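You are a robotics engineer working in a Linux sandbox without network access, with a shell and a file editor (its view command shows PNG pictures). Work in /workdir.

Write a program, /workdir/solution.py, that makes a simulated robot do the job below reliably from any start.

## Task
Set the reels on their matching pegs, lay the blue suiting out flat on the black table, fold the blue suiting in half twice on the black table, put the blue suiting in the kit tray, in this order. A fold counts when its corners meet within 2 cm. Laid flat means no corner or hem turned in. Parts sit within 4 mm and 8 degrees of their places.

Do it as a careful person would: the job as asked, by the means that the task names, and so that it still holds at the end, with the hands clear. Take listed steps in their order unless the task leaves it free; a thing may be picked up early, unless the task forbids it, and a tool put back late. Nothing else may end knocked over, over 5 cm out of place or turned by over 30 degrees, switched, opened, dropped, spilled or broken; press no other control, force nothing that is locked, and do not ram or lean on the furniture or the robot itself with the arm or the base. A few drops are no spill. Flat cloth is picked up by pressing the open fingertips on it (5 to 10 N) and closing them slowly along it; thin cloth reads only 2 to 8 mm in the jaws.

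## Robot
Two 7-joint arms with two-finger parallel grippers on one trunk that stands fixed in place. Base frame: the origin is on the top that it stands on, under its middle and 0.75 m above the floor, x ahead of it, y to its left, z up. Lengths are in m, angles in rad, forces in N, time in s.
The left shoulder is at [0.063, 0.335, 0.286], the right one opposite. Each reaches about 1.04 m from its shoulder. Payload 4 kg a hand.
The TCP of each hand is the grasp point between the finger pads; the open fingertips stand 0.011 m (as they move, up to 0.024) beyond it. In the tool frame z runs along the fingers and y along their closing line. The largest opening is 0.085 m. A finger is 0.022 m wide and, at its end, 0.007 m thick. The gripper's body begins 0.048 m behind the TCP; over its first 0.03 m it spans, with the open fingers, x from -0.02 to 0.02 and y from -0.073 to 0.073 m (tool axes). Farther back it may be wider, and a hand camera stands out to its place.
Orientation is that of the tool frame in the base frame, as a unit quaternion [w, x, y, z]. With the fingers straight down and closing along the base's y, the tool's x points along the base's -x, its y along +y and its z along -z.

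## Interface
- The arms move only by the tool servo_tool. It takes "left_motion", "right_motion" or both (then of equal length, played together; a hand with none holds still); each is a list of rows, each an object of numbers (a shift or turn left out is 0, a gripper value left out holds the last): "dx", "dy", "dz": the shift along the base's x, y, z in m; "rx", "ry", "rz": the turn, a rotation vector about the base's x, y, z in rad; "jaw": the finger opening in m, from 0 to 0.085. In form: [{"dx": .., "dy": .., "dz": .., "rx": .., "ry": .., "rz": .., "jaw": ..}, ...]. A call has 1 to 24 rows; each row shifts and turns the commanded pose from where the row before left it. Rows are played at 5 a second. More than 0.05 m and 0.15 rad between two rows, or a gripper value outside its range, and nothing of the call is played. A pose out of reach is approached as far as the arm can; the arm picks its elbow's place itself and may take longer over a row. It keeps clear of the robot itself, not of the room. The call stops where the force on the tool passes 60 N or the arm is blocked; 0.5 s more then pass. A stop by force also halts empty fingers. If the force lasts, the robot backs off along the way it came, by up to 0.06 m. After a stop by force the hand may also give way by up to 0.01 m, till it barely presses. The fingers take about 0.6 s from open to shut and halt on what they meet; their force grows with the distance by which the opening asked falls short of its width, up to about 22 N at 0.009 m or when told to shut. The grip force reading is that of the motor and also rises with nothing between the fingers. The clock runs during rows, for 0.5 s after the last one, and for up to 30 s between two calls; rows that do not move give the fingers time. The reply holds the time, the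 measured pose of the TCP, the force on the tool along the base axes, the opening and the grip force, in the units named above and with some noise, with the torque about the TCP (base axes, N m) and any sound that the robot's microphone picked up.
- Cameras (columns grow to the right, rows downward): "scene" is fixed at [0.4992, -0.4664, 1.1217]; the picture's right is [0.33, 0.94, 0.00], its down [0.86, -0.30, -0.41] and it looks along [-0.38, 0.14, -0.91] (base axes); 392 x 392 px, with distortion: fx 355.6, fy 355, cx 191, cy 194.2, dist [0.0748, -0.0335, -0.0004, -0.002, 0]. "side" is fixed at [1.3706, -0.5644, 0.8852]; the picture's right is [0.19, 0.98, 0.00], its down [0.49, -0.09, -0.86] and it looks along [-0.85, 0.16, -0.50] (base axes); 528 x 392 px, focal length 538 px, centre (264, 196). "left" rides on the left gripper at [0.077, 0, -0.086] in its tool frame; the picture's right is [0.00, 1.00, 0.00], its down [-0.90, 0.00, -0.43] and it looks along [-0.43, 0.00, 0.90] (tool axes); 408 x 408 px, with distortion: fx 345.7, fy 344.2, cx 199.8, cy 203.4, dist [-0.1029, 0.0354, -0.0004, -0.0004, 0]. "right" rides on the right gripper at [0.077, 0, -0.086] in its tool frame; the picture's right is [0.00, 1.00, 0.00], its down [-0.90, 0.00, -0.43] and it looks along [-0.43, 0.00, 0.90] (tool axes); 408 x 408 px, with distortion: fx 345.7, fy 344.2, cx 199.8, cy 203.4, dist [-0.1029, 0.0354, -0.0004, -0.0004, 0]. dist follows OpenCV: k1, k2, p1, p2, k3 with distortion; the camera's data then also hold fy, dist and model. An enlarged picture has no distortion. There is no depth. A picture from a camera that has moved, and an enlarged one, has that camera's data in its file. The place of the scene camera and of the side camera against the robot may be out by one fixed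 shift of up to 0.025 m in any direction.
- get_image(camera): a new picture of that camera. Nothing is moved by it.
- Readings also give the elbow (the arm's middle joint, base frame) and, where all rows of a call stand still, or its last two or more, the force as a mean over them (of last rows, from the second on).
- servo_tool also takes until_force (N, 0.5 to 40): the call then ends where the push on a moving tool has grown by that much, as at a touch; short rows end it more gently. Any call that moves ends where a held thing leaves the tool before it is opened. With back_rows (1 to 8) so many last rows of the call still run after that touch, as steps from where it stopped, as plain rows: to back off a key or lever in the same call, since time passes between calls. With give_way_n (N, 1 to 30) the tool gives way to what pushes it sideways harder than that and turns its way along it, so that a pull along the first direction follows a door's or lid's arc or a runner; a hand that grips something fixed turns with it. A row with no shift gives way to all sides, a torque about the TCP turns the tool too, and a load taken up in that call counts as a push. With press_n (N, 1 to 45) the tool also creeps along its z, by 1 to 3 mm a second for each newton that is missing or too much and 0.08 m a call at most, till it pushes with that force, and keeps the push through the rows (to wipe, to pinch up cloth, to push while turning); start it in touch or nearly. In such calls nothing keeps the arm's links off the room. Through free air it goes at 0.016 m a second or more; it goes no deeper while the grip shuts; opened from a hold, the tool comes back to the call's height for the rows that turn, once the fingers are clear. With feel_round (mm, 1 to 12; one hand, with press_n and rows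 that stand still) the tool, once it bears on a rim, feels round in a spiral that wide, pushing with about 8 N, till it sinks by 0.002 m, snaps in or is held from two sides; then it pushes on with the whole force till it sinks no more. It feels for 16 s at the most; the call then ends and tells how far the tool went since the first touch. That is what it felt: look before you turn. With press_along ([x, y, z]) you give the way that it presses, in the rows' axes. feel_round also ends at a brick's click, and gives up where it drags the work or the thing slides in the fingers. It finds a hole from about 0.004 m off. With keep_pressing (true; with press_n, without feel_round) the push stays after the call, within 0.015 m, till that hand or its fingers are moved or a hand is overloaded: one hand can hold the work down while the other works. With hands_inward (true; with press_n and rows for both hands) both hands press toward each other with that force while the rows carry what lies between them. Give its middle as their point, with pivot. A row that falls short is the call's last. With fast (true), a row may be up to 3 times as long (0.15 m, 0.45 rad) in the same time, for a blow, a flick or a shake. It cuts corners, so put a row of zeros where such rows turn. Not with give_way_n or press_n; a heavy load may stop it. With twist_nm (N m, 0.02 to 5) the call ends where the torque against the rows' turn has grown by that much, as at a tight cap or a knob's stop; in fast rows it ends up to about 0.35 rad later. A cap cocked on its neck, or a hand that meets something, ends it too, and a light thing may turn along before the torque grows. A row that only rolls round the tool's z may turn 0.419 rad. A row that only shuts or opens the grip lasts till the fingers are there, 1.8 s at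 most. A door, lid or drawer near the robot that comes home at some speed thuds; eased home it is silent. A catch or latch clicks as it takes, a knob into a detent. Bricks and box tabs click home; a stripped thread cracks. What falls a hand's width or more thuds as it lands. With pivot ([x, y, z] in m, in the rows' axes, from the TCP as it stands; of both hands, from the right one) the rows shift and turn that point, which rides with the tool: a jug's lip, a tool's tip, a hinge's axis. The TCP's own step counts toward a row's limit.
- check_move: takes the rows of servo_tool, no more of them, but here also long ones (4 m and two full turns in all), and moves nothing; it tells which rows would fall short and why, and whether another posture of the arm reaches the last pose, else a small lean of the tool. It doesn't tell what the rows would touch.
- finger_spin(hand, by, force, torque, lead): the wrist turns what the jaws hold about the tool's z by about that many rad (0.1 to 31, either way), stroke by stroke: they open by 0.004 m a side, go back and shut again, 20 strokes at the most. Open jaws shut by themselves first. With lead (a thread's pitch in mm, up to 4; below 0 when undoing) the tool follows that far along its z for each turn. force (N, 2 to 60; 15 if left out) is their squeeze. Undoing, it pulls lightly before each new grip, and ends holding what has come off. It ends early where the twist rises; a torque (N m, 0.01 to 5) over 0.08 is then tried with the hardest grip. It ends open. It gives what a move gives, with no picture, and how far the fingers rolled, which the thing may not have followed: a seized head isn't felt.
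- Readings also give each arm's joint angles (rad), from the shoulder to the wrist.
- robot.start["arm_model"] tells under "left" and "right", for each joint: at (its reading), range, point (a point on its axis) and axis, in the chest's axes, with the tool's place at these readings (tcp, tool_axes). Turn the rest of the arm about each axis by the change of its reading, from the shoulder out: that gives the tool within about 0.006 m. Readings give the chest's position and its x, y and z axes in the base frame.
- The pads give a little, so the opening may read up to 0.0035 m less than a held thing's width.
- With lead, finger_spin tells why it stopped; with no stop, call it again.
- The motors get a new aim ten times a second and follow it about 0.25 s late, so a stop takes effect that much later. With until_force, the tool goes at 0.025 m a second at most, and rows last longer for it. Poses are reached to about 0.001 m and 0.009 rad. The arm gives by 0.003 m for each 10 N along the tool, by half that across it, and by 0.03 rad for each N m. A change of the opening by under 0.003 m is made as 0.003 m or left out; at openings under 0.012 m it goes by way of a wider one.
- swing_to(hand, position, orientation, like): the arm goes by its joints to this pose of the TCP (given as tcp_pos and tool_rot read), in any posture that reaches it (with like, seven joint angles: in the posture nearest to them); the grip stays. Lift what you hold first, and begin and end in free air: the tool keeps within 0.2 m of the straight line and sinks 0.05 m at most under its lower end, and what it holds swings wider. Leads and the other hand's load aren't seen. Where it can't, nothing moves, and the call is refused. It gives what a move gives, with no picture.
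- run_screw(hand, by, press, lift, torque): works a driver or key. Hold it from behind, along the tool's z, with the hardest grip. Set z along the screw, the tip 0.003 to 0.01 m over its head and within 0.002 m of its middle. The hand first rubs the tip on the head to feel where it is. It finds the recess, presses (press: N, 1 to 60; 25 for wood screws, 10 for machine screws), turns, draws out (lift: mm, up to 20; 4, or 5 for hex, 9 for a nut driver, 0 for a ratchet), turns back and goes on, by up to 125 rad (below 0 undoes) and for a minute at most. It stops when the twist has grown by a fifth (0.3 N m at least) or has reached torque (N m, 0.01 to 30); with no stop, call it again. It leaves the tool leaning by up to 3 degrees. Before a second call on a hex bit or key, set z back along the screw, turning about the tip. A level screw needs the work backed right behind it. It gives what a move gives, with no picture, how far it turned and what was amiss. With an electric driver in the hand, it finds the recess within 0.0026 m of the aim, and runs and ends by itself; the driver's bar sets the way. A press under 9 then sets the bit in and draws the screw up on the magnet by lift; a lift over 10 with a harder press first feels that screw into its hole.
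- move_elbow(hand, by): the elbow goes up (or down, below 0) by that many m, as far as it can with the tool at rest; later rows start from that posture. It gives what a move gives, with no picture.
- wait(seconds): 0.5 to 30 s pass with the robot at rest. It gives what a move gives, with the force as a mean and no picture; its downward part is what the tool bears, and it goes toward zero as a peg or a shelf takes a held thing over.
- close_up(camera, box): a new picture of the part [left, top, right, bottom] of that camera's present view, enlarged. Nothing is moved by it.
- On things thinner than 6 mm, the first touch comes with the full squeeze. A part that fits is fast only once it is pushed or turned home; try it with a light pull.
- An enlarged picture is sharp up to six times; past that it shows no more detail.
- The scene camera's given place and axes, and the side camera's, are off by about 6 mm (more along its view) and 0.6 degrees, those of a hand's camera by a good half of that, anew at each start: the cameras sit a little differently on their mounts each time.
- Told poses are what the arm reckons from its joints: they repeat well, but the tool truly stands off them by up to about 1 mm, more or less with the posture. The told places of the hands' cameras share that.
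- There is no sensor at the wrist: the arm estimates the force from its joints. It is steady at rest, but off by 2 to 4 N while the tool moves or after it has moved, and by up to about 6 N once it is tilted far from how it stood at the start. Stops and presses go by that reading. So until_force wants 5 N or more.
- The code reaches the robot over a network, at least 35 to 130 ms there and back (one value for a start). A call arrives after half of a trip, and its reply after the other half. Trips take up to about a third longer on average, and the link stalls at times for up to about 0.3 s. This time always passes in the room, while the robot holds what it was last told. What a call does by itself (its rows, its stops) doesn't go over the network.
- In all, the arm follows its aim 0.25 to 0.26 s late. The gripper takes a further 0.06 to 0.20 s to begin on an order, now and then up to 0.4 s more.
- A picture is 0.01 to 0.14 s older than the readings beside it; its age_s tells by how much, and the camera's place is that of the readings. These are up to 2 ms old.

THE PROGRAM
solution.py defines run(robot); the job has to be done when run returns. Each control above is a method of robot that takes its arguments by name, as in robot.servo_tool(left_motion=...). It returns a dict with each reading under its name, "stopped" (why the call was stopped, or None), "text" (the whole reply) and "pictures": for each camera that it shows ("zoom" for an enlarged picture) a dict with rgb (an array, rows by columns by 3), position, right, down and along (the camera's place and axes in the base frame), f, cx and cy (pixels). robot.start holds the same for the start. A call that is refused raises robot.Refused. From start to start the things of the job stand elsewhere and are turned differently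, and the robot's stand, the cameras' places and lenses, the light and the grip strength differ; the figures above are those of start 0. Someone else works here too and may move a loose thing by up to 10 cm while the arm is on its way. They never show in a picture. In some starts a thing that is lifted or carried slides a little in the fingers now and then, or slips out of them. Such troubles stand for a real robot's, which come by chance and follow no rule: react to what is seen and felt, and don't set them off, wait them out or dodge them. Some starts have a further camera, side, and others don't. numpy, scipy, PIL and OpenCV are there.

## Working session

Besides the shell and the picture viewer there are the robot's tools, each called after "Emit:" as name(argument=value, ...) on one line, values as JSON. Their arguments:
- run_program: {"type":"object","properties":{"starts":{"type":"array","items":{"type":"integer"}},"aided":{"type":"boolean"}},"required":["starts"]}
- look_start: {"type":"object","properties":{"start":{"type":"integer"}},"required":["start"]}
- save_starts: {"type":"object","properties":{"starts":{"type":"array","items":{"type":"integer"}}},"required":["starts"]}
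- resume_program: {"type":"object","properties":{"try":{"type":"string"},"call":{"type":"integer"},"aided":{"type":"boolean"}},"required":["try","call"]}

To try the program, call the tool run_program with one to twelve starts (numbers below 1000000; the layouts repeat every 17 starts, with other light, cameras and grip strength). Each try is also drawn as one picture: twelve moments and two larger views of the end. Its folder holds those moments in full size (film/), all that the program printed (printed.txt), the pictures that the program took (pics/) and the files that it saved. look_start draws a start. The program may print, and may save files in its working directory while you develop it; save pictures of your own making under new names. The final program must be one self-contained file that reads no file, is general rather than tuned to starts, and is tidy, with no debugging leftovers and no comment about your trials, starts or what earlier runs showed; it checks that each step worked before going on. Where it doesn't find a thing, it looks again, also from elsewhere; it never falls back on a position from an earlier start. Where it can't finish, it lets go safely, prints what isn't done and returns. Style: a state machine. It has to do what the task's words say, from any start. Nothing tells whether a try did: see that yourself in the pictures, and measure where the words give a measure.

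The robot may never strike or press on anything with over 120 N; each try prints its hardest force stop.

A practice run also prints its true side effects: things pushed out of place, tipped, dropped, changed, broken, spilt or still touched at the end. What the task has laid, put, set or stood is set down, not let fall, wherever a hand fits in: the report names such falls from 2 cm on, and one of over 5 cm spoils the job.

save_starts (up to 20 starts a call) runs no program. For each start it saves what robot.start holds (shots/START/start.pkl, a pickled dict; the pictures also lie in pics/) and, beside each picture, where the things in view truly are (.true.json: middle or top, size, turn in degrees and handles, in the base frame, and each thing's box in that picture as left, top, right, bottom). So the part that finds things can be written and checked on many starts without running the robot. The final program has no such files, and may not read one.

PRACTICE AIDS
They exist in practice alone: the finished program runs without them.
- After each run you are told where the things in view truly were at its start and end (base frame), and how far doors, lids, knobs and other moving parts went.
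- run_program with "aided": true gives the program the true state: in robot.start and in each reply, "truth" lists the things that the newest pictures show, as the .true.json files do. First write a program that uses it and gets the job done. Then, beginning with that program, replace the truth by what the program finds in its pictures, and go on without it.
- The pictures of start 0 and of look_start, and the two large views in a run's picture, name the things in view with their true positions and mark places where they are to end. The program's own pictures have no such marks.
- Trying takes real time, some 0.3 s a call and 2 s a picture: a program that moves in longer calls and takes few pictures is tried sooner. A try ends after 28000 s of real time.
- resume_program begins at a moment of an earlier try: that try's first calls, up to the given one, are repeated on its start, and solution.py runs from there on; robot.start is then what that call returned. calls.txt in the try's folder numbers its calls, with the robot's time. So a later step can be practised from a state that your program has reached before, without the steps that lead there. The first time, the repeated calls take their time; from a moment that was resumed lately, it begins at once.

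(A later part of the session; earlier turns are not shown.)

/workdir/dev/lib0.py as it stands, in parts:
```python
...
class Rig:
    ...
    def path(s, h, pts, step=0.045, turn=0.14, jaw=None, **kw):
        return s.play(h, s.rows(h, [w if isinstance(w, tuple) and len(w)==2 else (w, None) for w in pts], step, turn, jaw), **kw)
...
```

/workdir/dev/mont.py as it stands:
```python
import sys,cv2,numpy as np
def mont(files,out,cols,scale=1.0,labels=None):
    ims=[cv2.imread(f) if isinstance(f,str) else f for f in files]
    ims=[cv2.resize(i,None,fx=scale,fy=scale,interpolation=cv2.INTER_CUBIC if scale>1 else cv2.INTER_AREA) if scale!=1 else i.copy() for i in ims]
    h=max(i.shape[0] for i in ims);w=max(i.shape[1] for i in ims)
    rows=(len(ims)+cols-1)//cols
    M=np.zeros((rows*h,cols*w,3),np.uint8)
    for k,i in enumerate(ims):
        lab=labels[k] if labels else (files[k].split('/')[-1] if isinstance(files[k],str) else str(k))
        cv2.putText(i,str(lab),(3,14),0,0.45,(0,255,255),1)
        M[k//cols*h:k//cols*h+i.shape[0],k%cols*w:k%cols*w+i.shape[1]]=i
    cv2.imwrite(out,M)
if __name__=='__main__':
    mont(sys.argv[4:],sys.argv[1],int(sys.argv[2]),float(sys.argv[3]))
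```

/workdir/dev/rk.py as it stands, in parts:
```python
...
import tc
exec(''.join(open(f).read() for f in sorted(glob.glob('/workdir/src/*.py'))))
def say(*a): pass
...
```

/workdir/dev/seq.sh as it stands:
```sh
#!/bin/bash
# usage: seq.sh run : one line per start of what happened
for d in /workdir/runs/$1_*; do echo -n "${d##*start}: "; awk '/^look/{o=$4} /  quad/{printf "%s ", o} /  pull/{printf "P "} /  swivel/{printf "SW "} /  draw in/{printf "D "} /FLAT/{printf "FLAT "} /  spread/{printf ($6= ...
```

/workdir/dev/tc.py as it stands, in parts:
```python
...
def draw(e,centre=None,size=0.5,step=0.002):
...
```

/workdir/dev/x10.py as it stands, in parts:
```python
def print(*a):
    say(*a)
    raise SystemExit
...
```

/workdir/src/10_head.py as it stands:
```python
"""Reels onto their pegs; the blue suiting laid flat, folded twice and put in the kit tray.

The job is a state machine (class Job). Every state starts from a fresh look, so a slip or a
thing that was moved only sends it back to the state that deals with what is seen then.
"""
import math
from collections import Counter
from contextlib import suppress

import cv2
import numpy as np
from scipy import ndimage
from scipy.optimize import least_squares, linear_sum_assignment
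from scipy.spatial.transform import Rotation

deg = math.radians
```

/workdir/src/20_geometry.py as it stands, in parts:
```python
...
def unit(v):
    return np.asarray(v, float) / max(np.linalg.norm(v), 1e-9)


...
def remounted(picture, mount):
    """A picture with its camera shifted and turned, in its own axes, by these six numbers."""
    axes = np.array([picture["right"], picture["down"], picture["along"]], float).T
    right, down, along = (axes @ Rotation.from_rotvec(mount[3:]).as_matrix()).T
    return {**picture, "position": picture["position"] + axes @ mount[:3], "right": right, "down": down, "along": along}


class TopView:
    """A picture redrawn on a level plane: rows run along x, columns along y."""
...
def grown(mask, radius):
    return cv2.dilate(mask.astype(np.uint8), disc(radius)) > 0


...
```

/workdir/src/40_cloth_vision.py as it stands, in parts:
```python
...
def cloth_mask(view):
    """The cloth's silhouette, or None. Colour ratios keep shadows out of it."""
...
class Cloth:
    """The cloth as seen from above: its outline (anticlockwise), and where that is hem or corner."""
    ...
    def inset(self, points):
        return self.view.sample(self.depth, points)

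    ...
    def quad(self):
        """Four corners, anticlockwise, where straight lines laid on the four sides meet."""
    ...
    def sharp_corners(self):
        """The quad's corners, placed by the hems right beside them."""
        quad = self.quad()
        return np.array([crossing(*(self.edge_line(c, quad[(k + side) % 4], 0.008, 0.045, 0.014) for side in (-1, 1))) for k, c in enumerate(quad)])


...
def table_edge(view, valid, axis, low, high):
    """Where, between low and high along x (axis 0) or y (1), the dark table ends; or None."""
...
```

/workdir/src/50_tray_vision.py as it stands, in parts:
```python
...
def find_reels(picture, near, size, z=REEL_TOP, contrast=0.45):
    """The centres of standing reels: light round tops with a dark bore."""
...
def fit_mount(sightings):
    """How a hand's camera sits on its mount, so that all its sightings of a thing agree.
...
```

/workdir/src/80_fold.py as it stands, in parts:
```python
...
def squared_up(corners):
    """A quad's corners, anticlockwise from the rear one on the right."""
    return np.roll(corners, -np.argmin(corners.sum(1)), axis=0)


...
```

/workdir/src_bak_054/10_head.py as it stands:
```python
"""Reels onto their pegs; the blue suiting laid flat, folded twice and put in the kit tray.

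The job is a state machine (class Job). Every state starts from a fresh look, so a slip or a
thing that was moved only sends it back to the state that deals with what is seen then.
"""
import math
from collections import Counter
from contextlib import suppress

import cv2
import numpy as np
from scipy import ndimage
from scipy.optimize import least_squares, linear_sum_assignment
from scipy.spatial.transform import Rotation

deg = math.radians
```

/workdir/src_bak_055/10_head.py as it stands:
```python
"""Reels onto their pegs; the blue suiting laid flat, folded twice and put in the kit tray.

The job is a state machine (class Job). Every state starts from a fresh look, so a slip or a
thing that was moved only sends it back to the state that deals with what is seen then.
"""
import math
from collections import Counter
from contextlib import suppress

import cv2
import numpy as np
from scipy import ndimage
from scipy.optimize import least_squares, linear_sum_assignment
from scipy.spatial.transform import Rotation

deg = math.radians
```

```bash
cd /workdir; dev/seq.sh 059 | sed 's/<draw_in[^>]*> //g'; for s in 539 541 543 544 546 550; do echo == $s; grep -E "SHORT|^[a-z_]+: |untwist" runs/059_start$s/log.txt | grep -v "rear side" | sed 's/, /,/g' | cut -c1-330; done
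```

```text
539: 0.28 P 0.67 s D D 0.74 W 0.98 FLAT R [0 -6 2] L [3 -6 1] pk9 pk13 P 0.34 <spread: stopped in row 12 (left hand): the h> 0.18 P 0.31 s <spread: the left and right hand fell short o> 0.5 s D D 0.77 SW 0.74 W t=696.3
540: 0.28 P 0.5 s D D 0.96 SW 0.89 W 0.99 FLAT R [2 4 1] L [3 5 0] pk17 pk18 t=468.3
541: 0.28 P 0.83 W D D 0.95 s D 0.97 W D 0.99 <spread: stopped in row 17 (right hand): the > 0.26 P 0.24 s <draw_back: too little of the suiting lies on> 0.2 P 0.36 W 0.97 s D 0.99 W D 0.99 s 0.98 FLAT t=683.8
542: <stand_reel_up: a reel is missing 10.9> 0.32 P D D 0.85 W 1.0 FLAT R [-1 -5 1] L [-2 -1 1] pk5 pk7 t=433.6
543: 0.35 P 0.58 <spread: stopped in row 2 (right hand): the h> 0.57 <spread: stopped in row 19 (left hand): the h> 0.21 P 0.44 s D 0.75 SW 0.73 W D 0.95 W D 0.94 W 0.93 SW 0.79 W D 0.99 s 0.99 FLAT <take_hem: the jaws missed the hem 578.2> D D 1.0 FLAT t=692.7
544: 0.33 P 0.53 s D 0.88 W D 0.98 s 0.98 FLAT <take_hem: the left and right hand fell short> D 1.0 FLAT R [0 -2 1] L [2 -1 0] <take_hem: the right hand fell short of its p> D <turn_strip: the right hand fell short of its> <turn_strip: the right hand fell short of its> <take_hem: the left hand fell short of its po> D D D D D D D D t=596.7
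545: 0.28 P 0.44 s 0.99 FLAT R [0 1 1] L [6 -1 0] pk7 pk10 t=405.2
546: 0.32 P 0.68 s 0.88 W 0.89 s 0.98 W D 0.98 s 0.99 W 0.9 s 1.0 SW 0.98 s <spread: stopped in row 1 (left hand): the he> 0.19 P 0.37 s 0.47 s D 0.61 SW 0.59 W t=689.7
547: 0.29 P 0.59 W 0.99 FLAT R [-3 -8 1] L [1 -4 1] pk5 pk7 t=387.0
548: 0.37 P 0.62 s D 0.91 W 0.98 FLAT R [-6 -5 1] L [1 -10 1] pk9 pk13 t=438.0
549: 0.29 P D 0.76 s D 0.84 SW 0.76 W D 0.95 s 1.0 FLAT R [-1 -2 7] L [3 -6 1] pk14 pk14 t=542.0
550: 0.33 P 0.74 s <draw_back: the right hand fell short of its > 0.21 P 0.48 s D 0.99 SW 0.85 s D 0.98 W D 0.99 <spread: stopped in row 20 (right hand): the > 0.22 P 0.46 s D D 0.79 s D D 0.97 W D 0.98 s t=696.6
== 539
spread: stopped in row 12 (left hand): the held thing left the tool; the commanded pose is now the measured one 481.3
  SHORT {'left': [0.003,-0.0,0.03,0.008,-0.004,-0.0],'right': [0.0,0.0,0.03,0.003,-0.003,0.003]} of [[0.13,-0.485,0.3,1.117,0.785,0.0],[0.13,-0.801,0.3,1.571,0.0,0.0]] [1.3,0.9,0.1,0.7,-0.7,1.0,0.9] [-1.4,0.4,0.1,1.3,-0.0,1.5,-0.1] [[-0.5,2.0,0.7],[3.4,-0.4,3.7]] 549.2
  SHORT {'left': [0.003,-0.0,0.029,0.009,-0.003,0.001],'right': [0.001,-0.0,0.015,-0.006,-0.0,-0.003]} of [[0.13,-0.485,0.3,1.117,0.785,0.0],[0.13,-0.801,0.3,1.571,0.0,0.0]] [1.3,0.9,0.1,0.7,-0.7,1.0,0.9] [-1.4,0.4,0.0,1.3,-0.0,1.4,-0.1] [[0.4,1.9,0.2],[-1.8,-0.9,3.2]] 550.0
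spread: the left and right hand fell short of its pose 550.0
  untwist right [-0.93,0.78,0.54,0.42,-0.1,2.05,-1.8] [-1.03,0.78,0.11,0.4,0.21,2.05,-1.9]
  SHORT {'left': [0.012,-0.0,0.03,0.036,0.002,-0.002],'right': [0.0,-0.0,0.03,-0.003,0.003,0.003]} of [[0.13,-0.485,0.3,1.117,0.785,0.0],[0.13,-0.729,0.3,1.571,0.0,0.0]] [1.3,0.9,0.0,0.7,-0.6,1.0,0.9] [-0.9,0.2,0.6,1.5,-0.1,1.4,-0.0] [[-1.1,3.3,-1.0],[0.1,-0.8,0.3]] 666.3
== 541
spread: stopped in row 17 (right hand): the held thing left the tool; the commanded pose is now the measured one 318.6
draw_back: too little of the suiting lies on the table 392.1
  untwist left [0.58,0.79,-0.54,1.33,-0.05,0.64,0.79] [0.72,0.74,-0.26,1.34,-0.39,0.67,1.03]
== 543
  untwist right [-0.34,0.45,1.08,1.17,-0.1,1.8,-1.78] [-0.95,0.34,0.02,1.14,0.25,1.83,-2.13]
spread: stopped in row 2 (right hand): the held thing left the tool; the commanded pose is now the measured one 128.1
spread: stopped in row 19 (left hand): the held thing left the tool; the commanded pose is now the measured one 155.8
  untwist left [0.58,0.78,-0.53,1.34,-0.07,0.63,0.82] [0.72,0.74,-0.26,1.34,-0.4,0.66,1.04]
  untwist left [0.58,0.78,-0.54,1.34,-0.06,0.63,0.81] [0.72,0.74,-0.26,1.35,-0.4,0.66,1.04]
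take_hem: the jaws missed the hem 578.2
  untwist left [1.45,1.43,1.94,1.38,-2.15,1.92,1.38] [0.36,1.0,-1.13,1.32,0.74,0.76,0.25]
  untwist right [-0.19,1.26,0.94,0.66,0.08,2.05,-0.48] [-0.19,1.26,0.94,0.66,0.08,2.05,-0.48]
  untwist right [-0.19,1.24,0.94,0.68,0.07,2.05,-0.51] [-0.22,1.21,0.82,0.68,0.15,2.05,-0.56]
  untwist right [-0.21,1.2,0.88,0.69,0.09,2.05,-0.56] [-0.21,1.2,0.85,0.69,0.12,2.05,-0.57]
  untwist right [-0.22,1.18,0.85,0.7,0.1,2.05,-0.59] [-0.22,1.18,0.85,0.7,0.1,2.05,-0.59]
  untwist right [-0.22,1.15,0.85,0.71,0.08,2.05,-0.62] [-0.23,1.14,0.82,0.71,0.11,2.05,-0.63]
  untwist right [-0.23,1.12,0.82,0.72,0.09,2.05,-0.66] [-0.23,1.13,0.85,0.72,0.07,2.05,-0.64]
  untwist right [-0.29,1.08,0.8,0.73,0.07,2.05,-0.7] [-0.32,1.05,0.67,0.73,0.15,2.05,-0.75]
  untwist right [-0.3,1.01,0.87,0.78,-0.04,2.05,-0.78] [-0.35,0.98,0.7,0.78,0.07,2.05,-0.85]
  untwist right [0.69,-0.92,0.65,1.74,0.6,1.82,-0.01] [0.6,-0.87,0.69,1.74,0.56,1.76,0.09]
== 544
  untwist left [0.58,0.79,-0.55,1.34,-0.04,0.63,0.78] [0.73,0.74,-0.26,1.35,-0.38,0.66,1.02]
  SHORT {'left': [-0.005,-0.005,-0.014,0.008,0.0,-0.001],'right': [-0.007,-0.003,-0.013,0.004,0.002,-0.007]} of [[0.401,-0.422,0.008,2.688,0.0,1.239],[0.407,-0.692,0.008,2.042,0.0,1.257]] [0.8,1.6,-0.1,0.6,-1.4,1.0,0.5] [-0.3,1.5,0.1,0.8,0.8,1.8,-1.0] [[1.7,-17.8,-14.3],[-12.0,-4.9,-24.6]] 306.0
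  SHORT {'left': [-0.005,-0.005,-0.014,0.012,-0.002,-0.001],'right': [-0.007,-0.003,-0.014,0.005,-0.003,0.01]} of [[0.401,-0.422,0.008,2.688,0.0,1.239],[0.407,-0.692,0.008,2.042,0.0,1.257]] [0.8,1.6,-0.1,0.6,-1.4,1.0,0.5] [-0.3,1.5,0.1,0.8,0.8,1.8,-1.0] [[4.0,-36.2,-20.3],[-15.1,-8.5,-22.5]] 306.8
take_hem: the left and right hand fell short of its pose 306.8
  untwist left [1.29,0.82,0.81,1.38,-1.27,1.08,1.52] [0.75,0.73,-0.21,1.35,-0.44,0.67,1.07]
  untwist right [-0.18,1.27,0.95,0.66,0.08,2.05,-0.47] [-0.18,1.27,0.95,0.66,0.08,2.05,-0.47]
  untwist right [-0.18,1.25,0.96,0.67,0.07,2.05,-0.5] [-0.18,1.25,0.96,0.67,0.07,2.05,-0.5]
  untwist right [-0.18,1.24,0.96,0.69,0.06,2.05,-0.52] [-0.18,1.24,0.96,0.68,0.06,2.05,-0.52]
  untwist right [-0.19,1.22,0.96,0.69,0.05,2.05,-0.54] [-0.18,1.23,1.0,0.69,0.02,2.05,-0.52]
  untwist right [-0.2,1.2,0.92,0.7,0.08,2.05,-0.57] [-0.2,1.2,0.9,0.7,0.09,2.05,-0.58]
  untwist right [-0.2,1.17,0.9,0.72,0.07,2.05,-0.6] [-0.22,1.15,0.79,0.71,0.15,2.05,-0.65]
  untwist right [-0.26,1.12,0.85,0.72,0.08,2.05,-0.66] [-0.26,1.12,0.85,0.72,0.08,2.05,-0.66]
  untwist right [-0.27,1.1,0.85,0.73,0.06,2.05,-0.68] [-0.27,1.1,0.85,0.73,0.06,2.05,-0.68]
  untwist right [-0.26,1.08,0.86,0.75,0.05,2.05,-0.71] [-0.28,1.07,0.81,0.74,0.07,2.05,-0.72]
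  untwist right [-0.28,1.05,0.82,0.76,0.05,2.05,-0.76] [-0.26,1.06,0.86,0.76,0.02,2.05,-0.74]
  untwist right [-0.3,1.0,0.76,0.78,0.06,2.05,-0.83] [-0.28,1.02,0.82,0.78,0.02,2.05,-0.8]
  untwist right [0.68,-0.92,0.62,1.76,0.58,1.82,-0.03] [0.53,-0.84,0.68,1.77,0.51,1.73,0.13]
  SHORT {'right': [-0.008,-0.003,-0.014,0.002,0.002,-0.009]} of [[0.407,-0.55,0.008,2.042,0.0,1.257]] [0.8,1.6,-0.1,0.6,-1.3,1.1,0.5] [-0.1,1.4,0.1,1.1,0.6,1.8,-1.2] [[-15.0,-2.7,-24.1]] 472.2
  SHORT {'right': [-0.007,-0.003,-0.014,0.007,-0.008,0.013]} of [[0.407,-0.55,0.008,2.042,0.0,1.257]] [0.8,1.6,-0.1,0.6,-1.3,1.1,0.5] [-0.1,1.5,0.1,1.0,0.6,1.8,-1.2] [[-20.5,-7.7,-25.6]] 473.0
take_hem: the right hand fell short of its pose 473.0
  untwist right [-0.0,1.04,0.76,0.98,0.06,2.05,-0.81] [0.0,1.05,0.79,0.98,0.04,2.05,-0.79]
  untwist right [0.85,0.27,1.78,1.56,-0.02,1.82,-2.18] [-0.48,0.03,0.05,1.53,0.16,1.84,-2.58]
  SHORT {'right': [0.002,-0.001,0.045,-0.006,0.003,0.0]} of [[0.084,-0.496,0.031,-0.002,0.436,0.0]] [1.0,0.7,0.2,1.4,-0.8,0.8,1.3] [-1.0,0.5,-0.2,2.5,0.7,0.6,-3.1] [[-1.2,3.1,-0.3]] 514.5
  SHORT {'right': [0.002,-0.002,0.04,-0.004,0.003,0.001]} of [[0.084,-0.496,0.031,-0.002,0.436,0.0]] [1.0,0.7,0.2,1.4,-0.8,0.8,1.3] [-1.0,0.5,-0.2,2.5,0.7,0.6,-3.1] [[-0.8,3.0,0.5]] 515.2
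turn_strip: the right hand fell short of its pose 515.2
  SHORT {'right': [0.001,-0.001,0.044,-0.006,0.001,0.004]} of [[0.084,-0.497,0.031,-0.003,0.436,0.0]] [1.0,0.7,0.2,1.4,-0.8,0.8,1.3] [-1.0,0.5,-0.2,2.5,0.7,0.6,-3.1] [[-1.7,4.5,1.4]] 522.4
  SHORT {'right': [0.002,-0.003,0.034,-0.006,0.001,0.004]} of [[0.084,-0.497,0.031,-0.003,0.436,0.0]] [1.0,0.7,0.2,1.4,-0.8,0.8,1.3] [-0.9,0.5,-0.2,2.5,0.7,0.6,-3.1] [[-0.7,3.0,0.4]] 523.3
turn_strip: the right hand fell short of its pose 523.3
  SHORT {'left': [-0.005,-0.005,-0.014,0.01,-0.009,-0.004]} of [[0.402,-0.421,0.008,2.688,0.0,1.239]] [0.8,1.6,-0.1,0.6,-1.4,1.0,0.5] [-0.1,1.4,0.1,1.0,0.6,1.8,-1.2] [[0.5,-17.4,-14.2]] 551.2
  SHORT {'left': [-0.005,-0.004,-0.014,0.013,-0.003,0.002]} of [[0.402,-0.421,0.008,2.688,0.0,1.239]] [0.8,1.6,-0.1,0.6,-1.4,1.0,0.6] [-0.1,1.4,0.1,1.0,0.6,1.8,-1.2] [[2.3,-37.4,-20.9]] 552.0
take_hem: the left hand fell short of its pose 552.0
  untwist left [1.48,1.29,1.73,1.38,-1.94,1.75,1.48] [0.8,0.72,-0.12,1.34,-0.53,0.7,1.12]
== 546
  untwist left [0.58,0.79,-0.55,1.34,-0.05,0.62,0.8] [0.72,0.73,-0.26,1.35,-0.4,0.66,1.05]
spread: stopped in row 1 (left hand): the held thing left the tool; the commanded pose is now the measured one 488.5
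  untwist left [0.57,0.79,-0.57,1.34,-0.02,0.63,0.78] [0.73,0.74,-0.26,1.35,-0.39,0.66,1.04]
  SHORT {'left': [0.004,0.0,0.031,0.004,-0.002,-0.002],'right': [-0.0,0.0,0.029,-0.0,-0.004,0.001]} of [[0.13,-0.485,0.3,1.117,0.785,0.0],[0.13,-0.727,0.3,1.571,0.0,0.0]] [1.2,0.9,-0.3,0.7,-0.3,1.0,0.8] [-1.0,0.2,0.6,1.5,-0.1,1.4,-0.0] [[0.0,-1.7,-2.3],[1.3,1.3,-0.2]] 663.9
== 550
  SHORT {'right': [0.007,-0.006,0.059,0.0,0.02,0.002]} of [[0.134,-0.516,0.033,0.0,0.0,0.0]] [1.0,1.3,-0.1,0.7,-0.7,0.5,1.1] [-1.5,0.3,-0.4,2.5,0.3,0.4,-2.3] [[-1.8,0.0,-1.4]] 150.6
  SHORT {'right': [0.006,-0.006,0.055,-0.002,0.014,-0.0]} of [[0.134,-0.516,0.033,0.0,0.0,0.0]] [1.0,1.3,-0.1,0.7,-0.7,0.5,1.1] [-1.7,0.3,-0.6,2.5,0.5,0.4,-2.6] [[-1.2,0.2,-0.1]] 151.9
draw_back: the right hand fell short of its pose 151.9
  untwist right [-2.8,-0.35,-1.7,1.41,-0.08,1.82,-2.04] [-0.91,0.13,-0.35,1.43,0.2,1.84,-2.55]
spread: stopped in row 20 (right hand): the held thing left the tool; the commanded pose is now the measured one 412.2
```

```bash
cd /workdir && cat > dev/js.py <<'E'
# usage: js.py cols scale run starts : the looks on which judge_spread decided
import sys,pickle,glob,re
sys.path.insert(0,'/workdir/dev')
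from tc import *
ims=[];lab=[];cols=int(sys.argv[1])
for s in sys.argv[4].split(','):
    r='/workdir/runs/%s_start%s'%(sys.argv[3],s)
    L=pickle.load(open(r+'/log.pkl','rb')); T=open(r+'/log.txt').read().split('\n')
    for i,l in enumerate(T):
        if l.startswith('  quad'):
            nx=[m for m in T[:i] if m.startswith('look')][-1]; k=int(nx.split()[1])
            if float(nx.split()[3])<0.38 and k<19: continue
            act=T[i+1].split()[0]+(' W' if 'True' in T[i+1] else '')
            ims.append(draw(L[k],size=0.44)); lab.append('%s.%d %s %s'%(s,k,nx.split()[3],act))
    while len(ims)%cols and not os.environ.get('PACK'): ims.append(np.zeros((8,8,3),np.uint8)); lab.append('')
mont(ims,'/workdir/view/a.png',cols,float(sys.argv[2]),lab)
E
PACK=1 python dev/js.py 8 0.9 059 539,541,543,546,550
```

```text
(no output)
```

View /workdir/view/a.png

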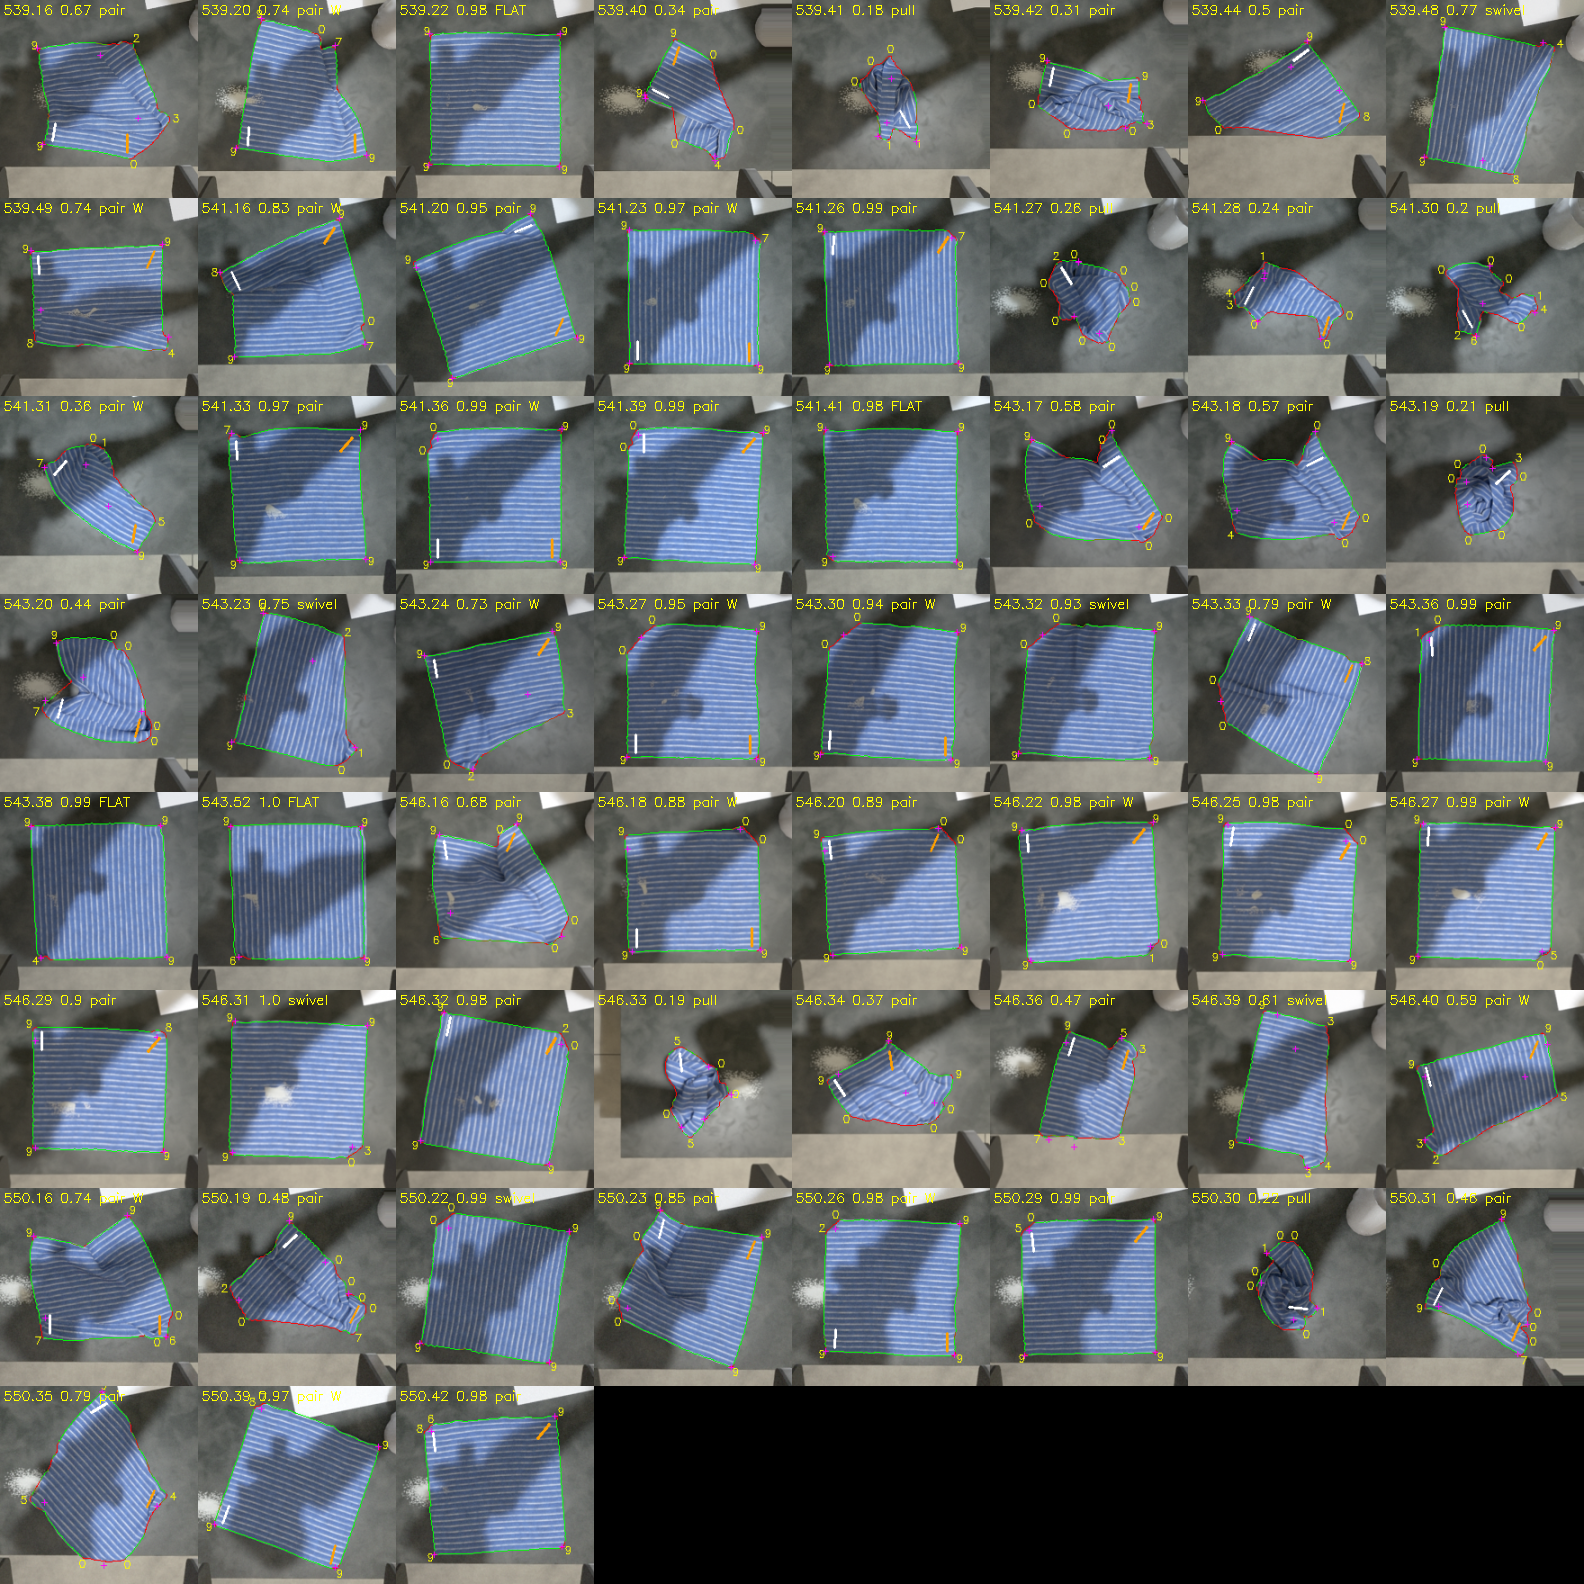

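```bash
cd /workdir
cat > dev/ears.py <<'E'
import sys,pickle,glob,re
sys.path.insert(0,'/workdir/dev')
from mont import mont
exec(''.join(open(f).read() for f in sorted(glob.glob('/workdir/src/*.py'))))
ims=[];lab=[]
for run in sys.argv[1:]:
  for r in sorted(glob.glob('/workdir/runs/'+run+'*')):
    L=pickle.load(open(r+'/log.pkl','rb')); T=open(r+'/log.txt').read().split('\n')
    for i,l in enumerate(T):
        if l.startswith('  quad') and not T[i+1].startswith('  draw'):
            nx=[m for m in T[:i] if m.startswith('look')][-1]; k=int(nx.split()[1])
            if float(nx.split()[3])<0.87: continue
            e=L[k]; v=TopView(e['pic'],e['cloth']['centre'],0.5); c=Cloth(v,cloth_mask(v)); Q=squared_up(c.quad())
            C=np.array(eval(nx[nx.index('[['):]))
            for j,q in enumerate(Q):
                m=-c.inset([q])[0]
                if m>0.0075 and q[0]<0.385:
                    t=C[np.argmin(np.linalg.norm(C[:,:2]-q*1000,axis=1))]
                    w=TopView(e['pic'],q+0.025*unit(c.centre-q),0.09,0.002,0.0006)
                    im=np.ascontiguousarray((255*(np.clip(w.rgb/np.percentile(w.rgb,99),0,1))**0.8).astype(np.uint8)[...,::-1])
                    cv2.drawMarker(im,tuple(int(a) for a in ((t[:2]/1000-w.origin)/w.step)[::-1]),(255,0,255),cv2.MARKER_CROSS,5,1)
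                    ims.append(im); lab.append('%s.%d %s %d z%d'%(r.split('start')[-1],k,['RR','FR','FL','RL'][j],m*1000,t[2]))
mont(ims,'/workdir/view/a.png',10,1.0,lab)
E
python dev/ears.py 055_start51[067] 059; grep -E "edge|T pushed|  hem" runs/059_start544/log.txt runs/059_start543/log.txt runs/059_start541/log.txt | cut -c15-150| sed 's/, /,/g'; grep -E "packet|in tray" runs/059_start539/log.txt | cut -c1-200| sed 's/, /,/g'; grep -h "  edge" runs/059*/log.txt | tr '\n' ' '
```

```text
544/log.txt:  edge [0.3732,0.3755,0.3751] 280.1
544/log.txt:   T pushed [[108,-712,2],[399,-713,-9],[391,-421,-20],[118,-420,3]] open 0.99 top 0.01 
544/log.txt:  hem {'left': [396.0,-418.0],'right': [398.0,-713.0]}
544/log.txt:  edge [0.3755,0.3755,0.375] 373.4
544/log.txt:   T pushed [[105,-713,2],[399,-711,-9],[393,-421,-17],[115,-419,3]] open 1.0 top 0.01 
544/log.txt:  hem {'left': [396.0,-419.0],'right': [397.0,-710.0]}
544/log.txt:  hem {'left': [356.0,-414.0],'right': [365.0,-709.0]}
544/log.txt:   T pushed [[110,-569,0],[109,-569,1],[399,-565,-14],[397,-563,-19]] open 0.49 top 0.008 
544/log.txt:  hem {'left': [402.0,-419.0],'right': [401.0,-571.0]}
544/log.txt:   T pushed [[107,-561,0],[106,-562,1],[397,-564,-13],[395,-563,-16]] open 0.51 top 0.008 
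544/log.txt:  hem {'left': [403.0,-417.0],'right': [400.0,-570.0]}
543/log.txt:  edge [0.379,0.3787,0.3789] 552.7
543/log.txt:   T pushed [[116,-721,0],[393,-704,-22],[391,-421,-27],[114,-433,0]] open 0.94 top 0.007 
543/log.txt:  hem {'left': [394.0,-424.0],'right': [398.0,-714.0]}
543/log.txt:  edge [0.3787,0.3792,0.3797] 655.9
543/log.txt:   T pushed [[113,-715,0],[397,-701,-20],[384,-421,-27],[114,-426,0]] open 0.95 top 0.007 
543/log.txt:  hem {'left': [394.0,-421.0],'right': [400.0,-711.0]}
541/log.txt:  edge [0.381,0.3794,0.3813] 654.2
541/log.txt:   T pushed [[117,-716,0],[396,-703,6],[390,-423,-28],[114,-426,0]] open 0.96 top 0.008 
541/log.txt:  hem {'left': [394.0,-420.0],'right': [399.0,-713.0]}
   T packet [[360,-557,1],[363,-557,0],[358,-564,3],[364,-561,1]] open 0.27 top 0.012 rel [[-1,3,0],[2,3,-1],[-3,-4,2],[3,-1,0]] max 9
  packet [0.148,0.15,0.15,0.145] [0.004,0.003,0.001] 0.252 t 363.7
  in tray [[0.051,-0.079],[0.041,0.082],[-0.105,0.034],[-0.095,-0.091]] [-0.011,-0.008]
   T packet [[318,-39,6],[319,-39,5],[312,-50,7],[321,-44,6]] open 0.27 top 0.017 rel [[0,4,0],[2,4,-1],[-6,-7,1],[4,-1,0]] max 13
  packet [0.161,0.153,0.126,0.146] [0.009,0.008,0.028] 0.245 t 427.2
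{'locate_tray': 1,'survey_tray': 3,'take_reel': 4,'set_reel': 4,'judge_spread': 14,'pull_open': 3,'spread': 6,'draw_back': 4,'draw_in': 4,'gauge_camera': 1,'push_out': 2,'take_hem': 2,'dou
  edge [0.379, 0.378, 0.3778] 234.3   edge [0.3807, 0.3791, 0.379] 253.7   edge [0.381, 0.3794, 0.3813] 654.2   edge [0.3795, 0.3797, 0.3792] 209.4   edge [0.379, 0.3787, 0.3789] 552.7   edge [0.3787, 0.3792, 0.3797] 655.9   edge [0.3732, 0.3755, 0.3751] 280.1   edge [0.3755, 0.3755, 0.375] 373.4   edge [0.378, 0.3775, 0.3783] 185.4   edge [0.378, 0.3774, 0.3774] 168.7   edge [0.3833, 0.3808, 0.38] 216.9   edge [0.371, 0.3764, 0.3783] 324.9 
```

View /workdir/view/a.png

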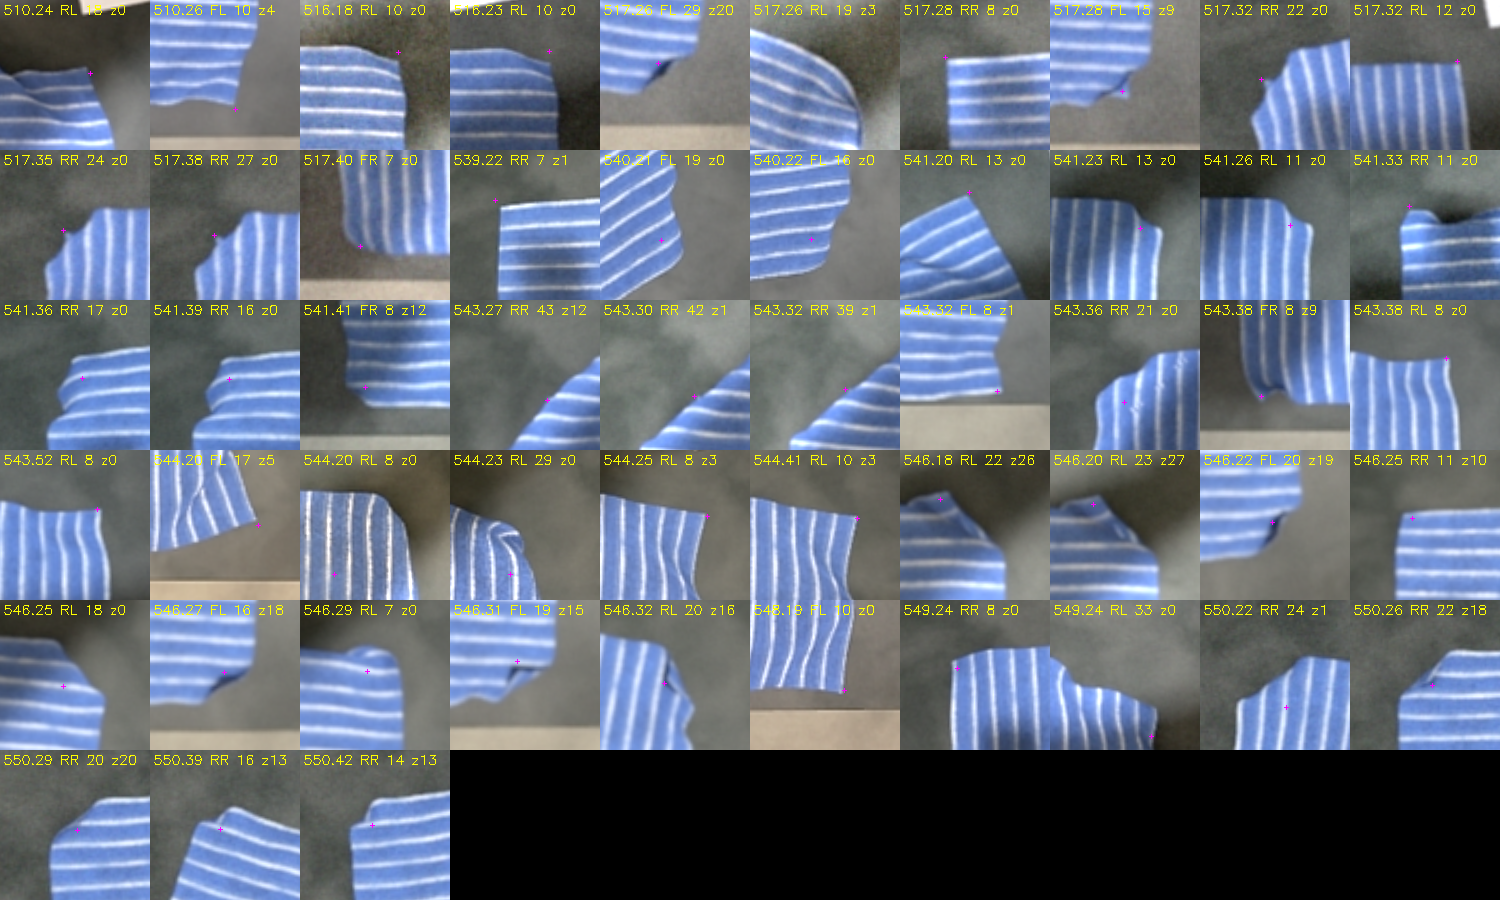

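```bash
cd /workdir && cat > dev/oh.py <<'E'
import sys,glob,re,numpy as np
for run in sys.argv[1:]:
  for r in sorted(glob.glob('/workdir/runs/'+run+'*')):
    T=open(r+'/log.txt').read().split('\n'); out=[]
    for i,l in enumerate(T):
        if 'T flat' in l: out.append('| err%s'%np.array(eval(l[l.index('true')+4:]))[1:3,0].tolist())
        if l.startswith('  edge'): out.append('e%.0f'%(1000*np.median(eval(l[6:l.index(']')+1]))))
        if 'T pushed' in l:
            C=np.array(eval(l[l.index('[['):l.index(']]')+2])); F=C[C[:,0]>370]; F=F[np.argsort(-F[:,1])]
            L=np.hypot(F[:,0]-380,np.minimum(F[:,2],0))*(1+0.06*np.abs(np.arctan2(np.minimum(F[:,2],0),F[:,0]-380)))
            h=[m for m in T[i:i+4] if m.startswith('  hem')]
            if len(F)==2: out.append('%s%s'%(' '.join('%.0f/%d'%(a,z) for a,z in zip(L,F[:,2])), [int(v[0]) if v else None for v in eval(h[0][5:]).values()] if h else ''))
    print(r[-3:],' '.join(out).replace(', ',','))
E
python dev/oh.py 055 059; python - <<'E'
import sys,pickle
sys.path.insert(0,'/workdir/dev')
from tc import *
L=pickle.load(open('/workdir/runs/059_start539/log.pkl','rb'))
ks=[k for k,e in enumerate(L) if 'cloth' in e and e['cloth']['centre'][1]>-0.4]
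ims=[draw(L[k],size=0.34,step=0.0008) for k in ks]
L2=pickle.load(open('/workdir/runs/059_start542/log.pkl','rb'))
ims+=[np.ascontiguousarray(np.asarray(e['pic']['rgb'])[...,::-1]).astype(np.uint8) for e in L2[1:4]]
mont(ims,'/workdir/view/a.png',4,1.0,[str(k) for k in ks]+['542']*3)
E
python dev/points.py 059_start546 "look 22" ; python dev/points.py 059_start540 "look 21"; cat dev/points.py
```

```text
510 | err[1,-2] e381 17/-6 23/-10[396,402] 2/1 22/-11[399,401]
511 | err[-1,-3] e379 22/-12 22/-12[400,397] 22/-13 14/-3[399,399]
512 | err[-3,3] e359 2/0 5/0[376,385] | err[-2,4] e380 18/-13 24/-13[394,401] 24/-6 20/-11[390,405]
513 | err[-2,0] e362 2/0 9/0[383,389] | err[-2,0] e378 20/-10 22/-10[399,399] 23/-10 27/-18[397,402]
514 
515 | err[-2,-1] e380 21/-11 25/-11[398,399] 24/-10 23/-13[395,400]
516 | err[-3,2] e357 5/0 3/0[376,380] | err[-3,3] e379 18/-2 23/-13[397,398] 25/-8 19/-6[394,403]
517 | err[2,1] e381 19/-12 21/-17[399,404] 24/-7 20/-6[397,404]
518 | err[-1,2] e380 20/-12 23/-11[396,404] 23/-11 19/-11[391,402]
519 | err[0,-3] e380 24/-13 22/-9[399,400] 22/-12 20/-8[398,401]
520 | err[-2,3] e379 17/-7 25/-5[398,403] 24/-11 20/-16[397,402]
521 | err[-4,-2] e378 20/-10 25/-11[397,401] 22/-12 23/-17[397,400]
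539 | err[-5,-2] e378 26/-20 24/-6[398,399] 24/-16 19/-6[403,398]
540 | err[-3,-1] e379 27/-17 24/-6[400,402] 19/-16 25/-16[402,403]
541 | err[10,0] e381 32/-28 16/6[394,399]
542 | err[-2,0] e380 28/-24 32/-29[395,396] 23/-12 25/-18[401,404]
543 | err[-3,-3] e379 31/-27 27/-22[394,398] | err[-3,-3] e379 30/-27 28/-20[394,400]
544 | err[-4,-2] e375 24/-20 22/-9[396,398] | err[-4,-2] e376 23/-17 22/-9[396,397] 27/-19 25/-14[402,401] 23/-16 22/-13[403,400]
545 | err[-4,-2] e378 27/-16 22/-12[403,395] 23/-15 24/-13[401,399]
546 
547 | err[-3,-1] e377 27/-19 26/-15[401,399] 22/-8 24/-16[404,400]
548 | err[1,1] e381 30/-21 25/-16[402,399] 18/-8 28/-15[403,405]
549 | err[4,-3] e376 26/-13 17/-1[403,396] 25/-13 18/-6[402,401]
550 
059_start546 [(22, 142, '251.9', 'close_up')]
059_start540 [(21, 113, '188.2', 'close_up')]
# usage: points.py run pattern : call numbers of the looks that precede lines matching pattern
import sys,glob,pickle,re
for r in sorted(glob.glob('/workdir/runs/%s*'%sys.argv[1])):
    L=pickle.load(open(r+'/log.pkl','rb')); calls=[l.split() for l in open(r+'/calls.txt')]
    k=None; out=[]
    for l in open(r+'/log.txt'):
        if l.startswith('look'): k=int(l.split()[1])
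        if re.search(sys.argv[2],l): n=L[k]['n']; out.append((k,n,calls[n-1][1],calls[n-1][3]))
    if out: print(r.split('/')[-1],out)
```

View /workdir/view/a.png

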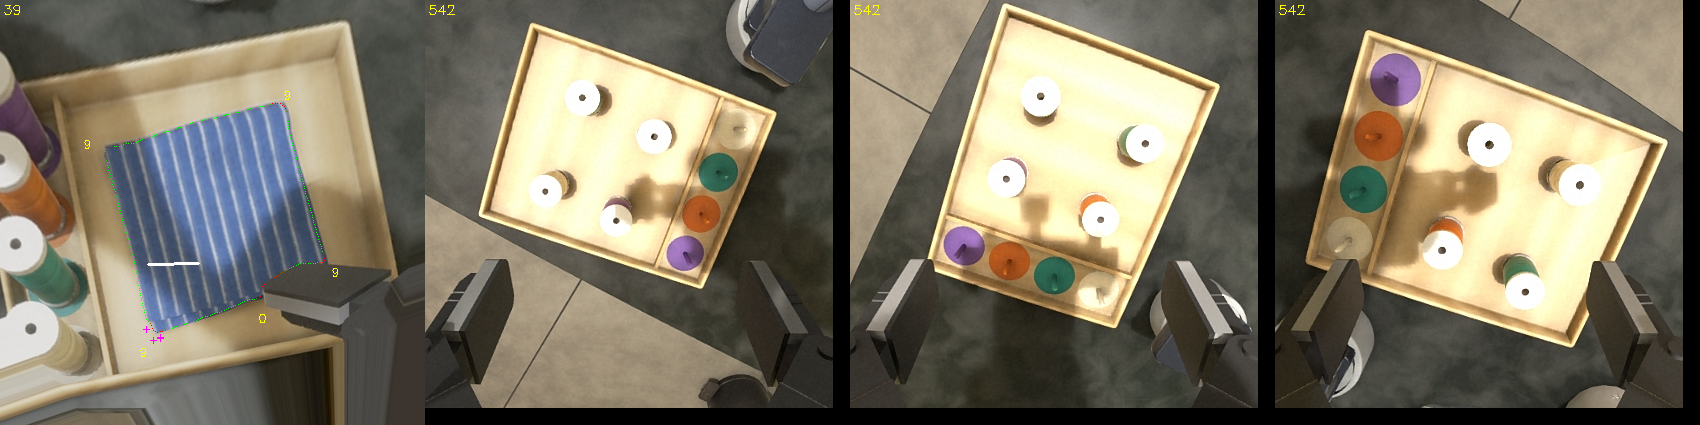

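```bash
cd /workdir && cat > dev/eg.py <<'E'
import sys,pickle,glob,re
exec(''.join(open(f).read() for f in sorted(glob.glob('/workdir/src/*.py'))))
def edge2(view,cov,lin):
    valid = ndimage.binary_erosion(view.seen & ~grown(cov, 4), iterations=3)
    e=table_edge(view,valid,0,0.3,0.46)
    if e is None or not lin: return e or np.nan
    k=int(round((e-view.origin[0])/view.step)); rows=slice(k-9,k+12)
    ok=valid[rows].all(0)
    prof=view.rgb[rows][:,ok].mean(-1)**lin
    lo,hi=prof[:3].mean(0),prof[-3:].mean(0)
    good=np.abs(hi-lo)>np.percentile(np.abs(hi-lo),40)
    share=np.clip((prof-lo)/(hi-lo+1e-6),0,1)[:,good]
    return view.origin[0]+(k+11.5-np.median(share.sum(0)))*view.step
for run in sys.argv[1:]:
  for r in sorted(glob.glob('/workdir/runs/'+run+'*')):
    L=pickle.load(open(r+'/log.pkl','rb')); T=open(r+'/log.txt').read().split('\n')
    i=[i for i,l in enumerate(T) if l.startswith('  FLAT')]
    if not i: continue
    k=int([m for m in T[:i[0]] if m.startswith('look')][-1].split()[1]); cs=[]
    for e in L[k:k+2]:
        v=TopView(e['pic'],L[k]['cloth']['centre'],0.52); cs.append(Cloth(v,cloth_mask(v)))
    S=[[(c.view.picture,np.r_[q,0.0]) for q in squared_up(c.sharp_corners())] for c in cs]
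    m=fit_mount(list(zip(*S))); vs=[TopView(remounted(c.view.picture,m),c.centre,0.52) for c in cs]; ms=[cloth_mask(v) for v in vs]
    print(r[-3:],*[np.round([edge2(v,c,lin)*1000 for v,c in zip(vs,ms)],1) for lin in (0,1,2.2)])
E
python dev/eg.py 055 059; cat > dev/rl.py <<'E'
import sys,pickle,glob,re
src=''.join(open(f).read() for f in sorted(glob.glob('/workdir/src/*.py')))
exec(src)
from collections import Counter
n=Counter()
for run in sys.argv[1:]:
  for r in sorted(glob.glob('/workdir/runs/'+run+'*')):
    L=pickle.load(open(r+'/log.pkl','rb'))
    for k,e in enumerate(L):
        if e['cam']=='left' and e['tcp']['left'][0][2]>0.2 and e['truth']:
            R=[np.array(t['middle'][:2]) for t in e['truth'] if 'reel' in t['name'] and 'middle' in t]
            c=[t['middle'][:2] for t in e['truth'] if t['name']=='kit tray' and 'middle' in t]
            if not c: continue
            F=find_reels(e['pic'],c[0],0.56)
            miss=sum(all(np.linalg.norm(f-q)>0.012 for f in F) for q in R); false=sum(all(np.linalg.norm(f-q)>0.012 for q in R) for f in F)
            n['reels']+=len(R); n['miss']+=miss; n['false']+=false
            if miss or false: print(r[-3:],k,'m%d f%d'%(miss,false),end='; ')
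print(n)
E
python dev/rl.py 055 059
```

```text
510 [381.2 380.5] [381.5 380.5] [381.6 380.6]
511 [378.3 379. ] [378.1 378.9] [378.1 378.7]
512 [380.  379.9] [380.9 380.9] [381.6 381.5]
513 [378.6 377.3] [378.7 378. ] [378.9 378.2]
515 [379.1 379.1] [379.4 379.4] [379.5 379.8]
516 [378.6 379.1] [378.5 380. ] [378.7 380.2]
517 [381.4 381.3] [381.6 381.4] [382.  381.8]
518 [380.  379.4] [380.8 380. ] [381.2 380.6]
519 [379.2 380.3] [379.2 379.9] [379.5 379.7]
520 [378.6 378.7] [379.  379.4] [379.3 379.9]
521 [378.2 378.3] [378.8 378.6] [379.1 378.8]
539 [378.  377.8] [377.9 377.9] [378. 378.]
540 [379.1 379. ] [379.3 379.3] [379.5 379.6]
541 [379.3 381.3] [379.7 381.1] [379.5 380.7]
542 [379.7 379.2] [380.4 379.9] [380.9 380.4]
543 [378.7 378.9] [378.8 379.3] [378.9 379.5]
544 [375.5 375.1] [375.7 375.7] [375.9 376. ]
545 [377.4 378.3] [377.4 378.3] [377.5 378.4]
547 [377.5 377.4] [378.3 377.6] [378.5 377.6]
548 [380.8 380. ] [380.5 380. ] [380.3 379.7]
549 [376.4 378.3] [376.7 377.9] [376.9 377.7]
Counter()
```

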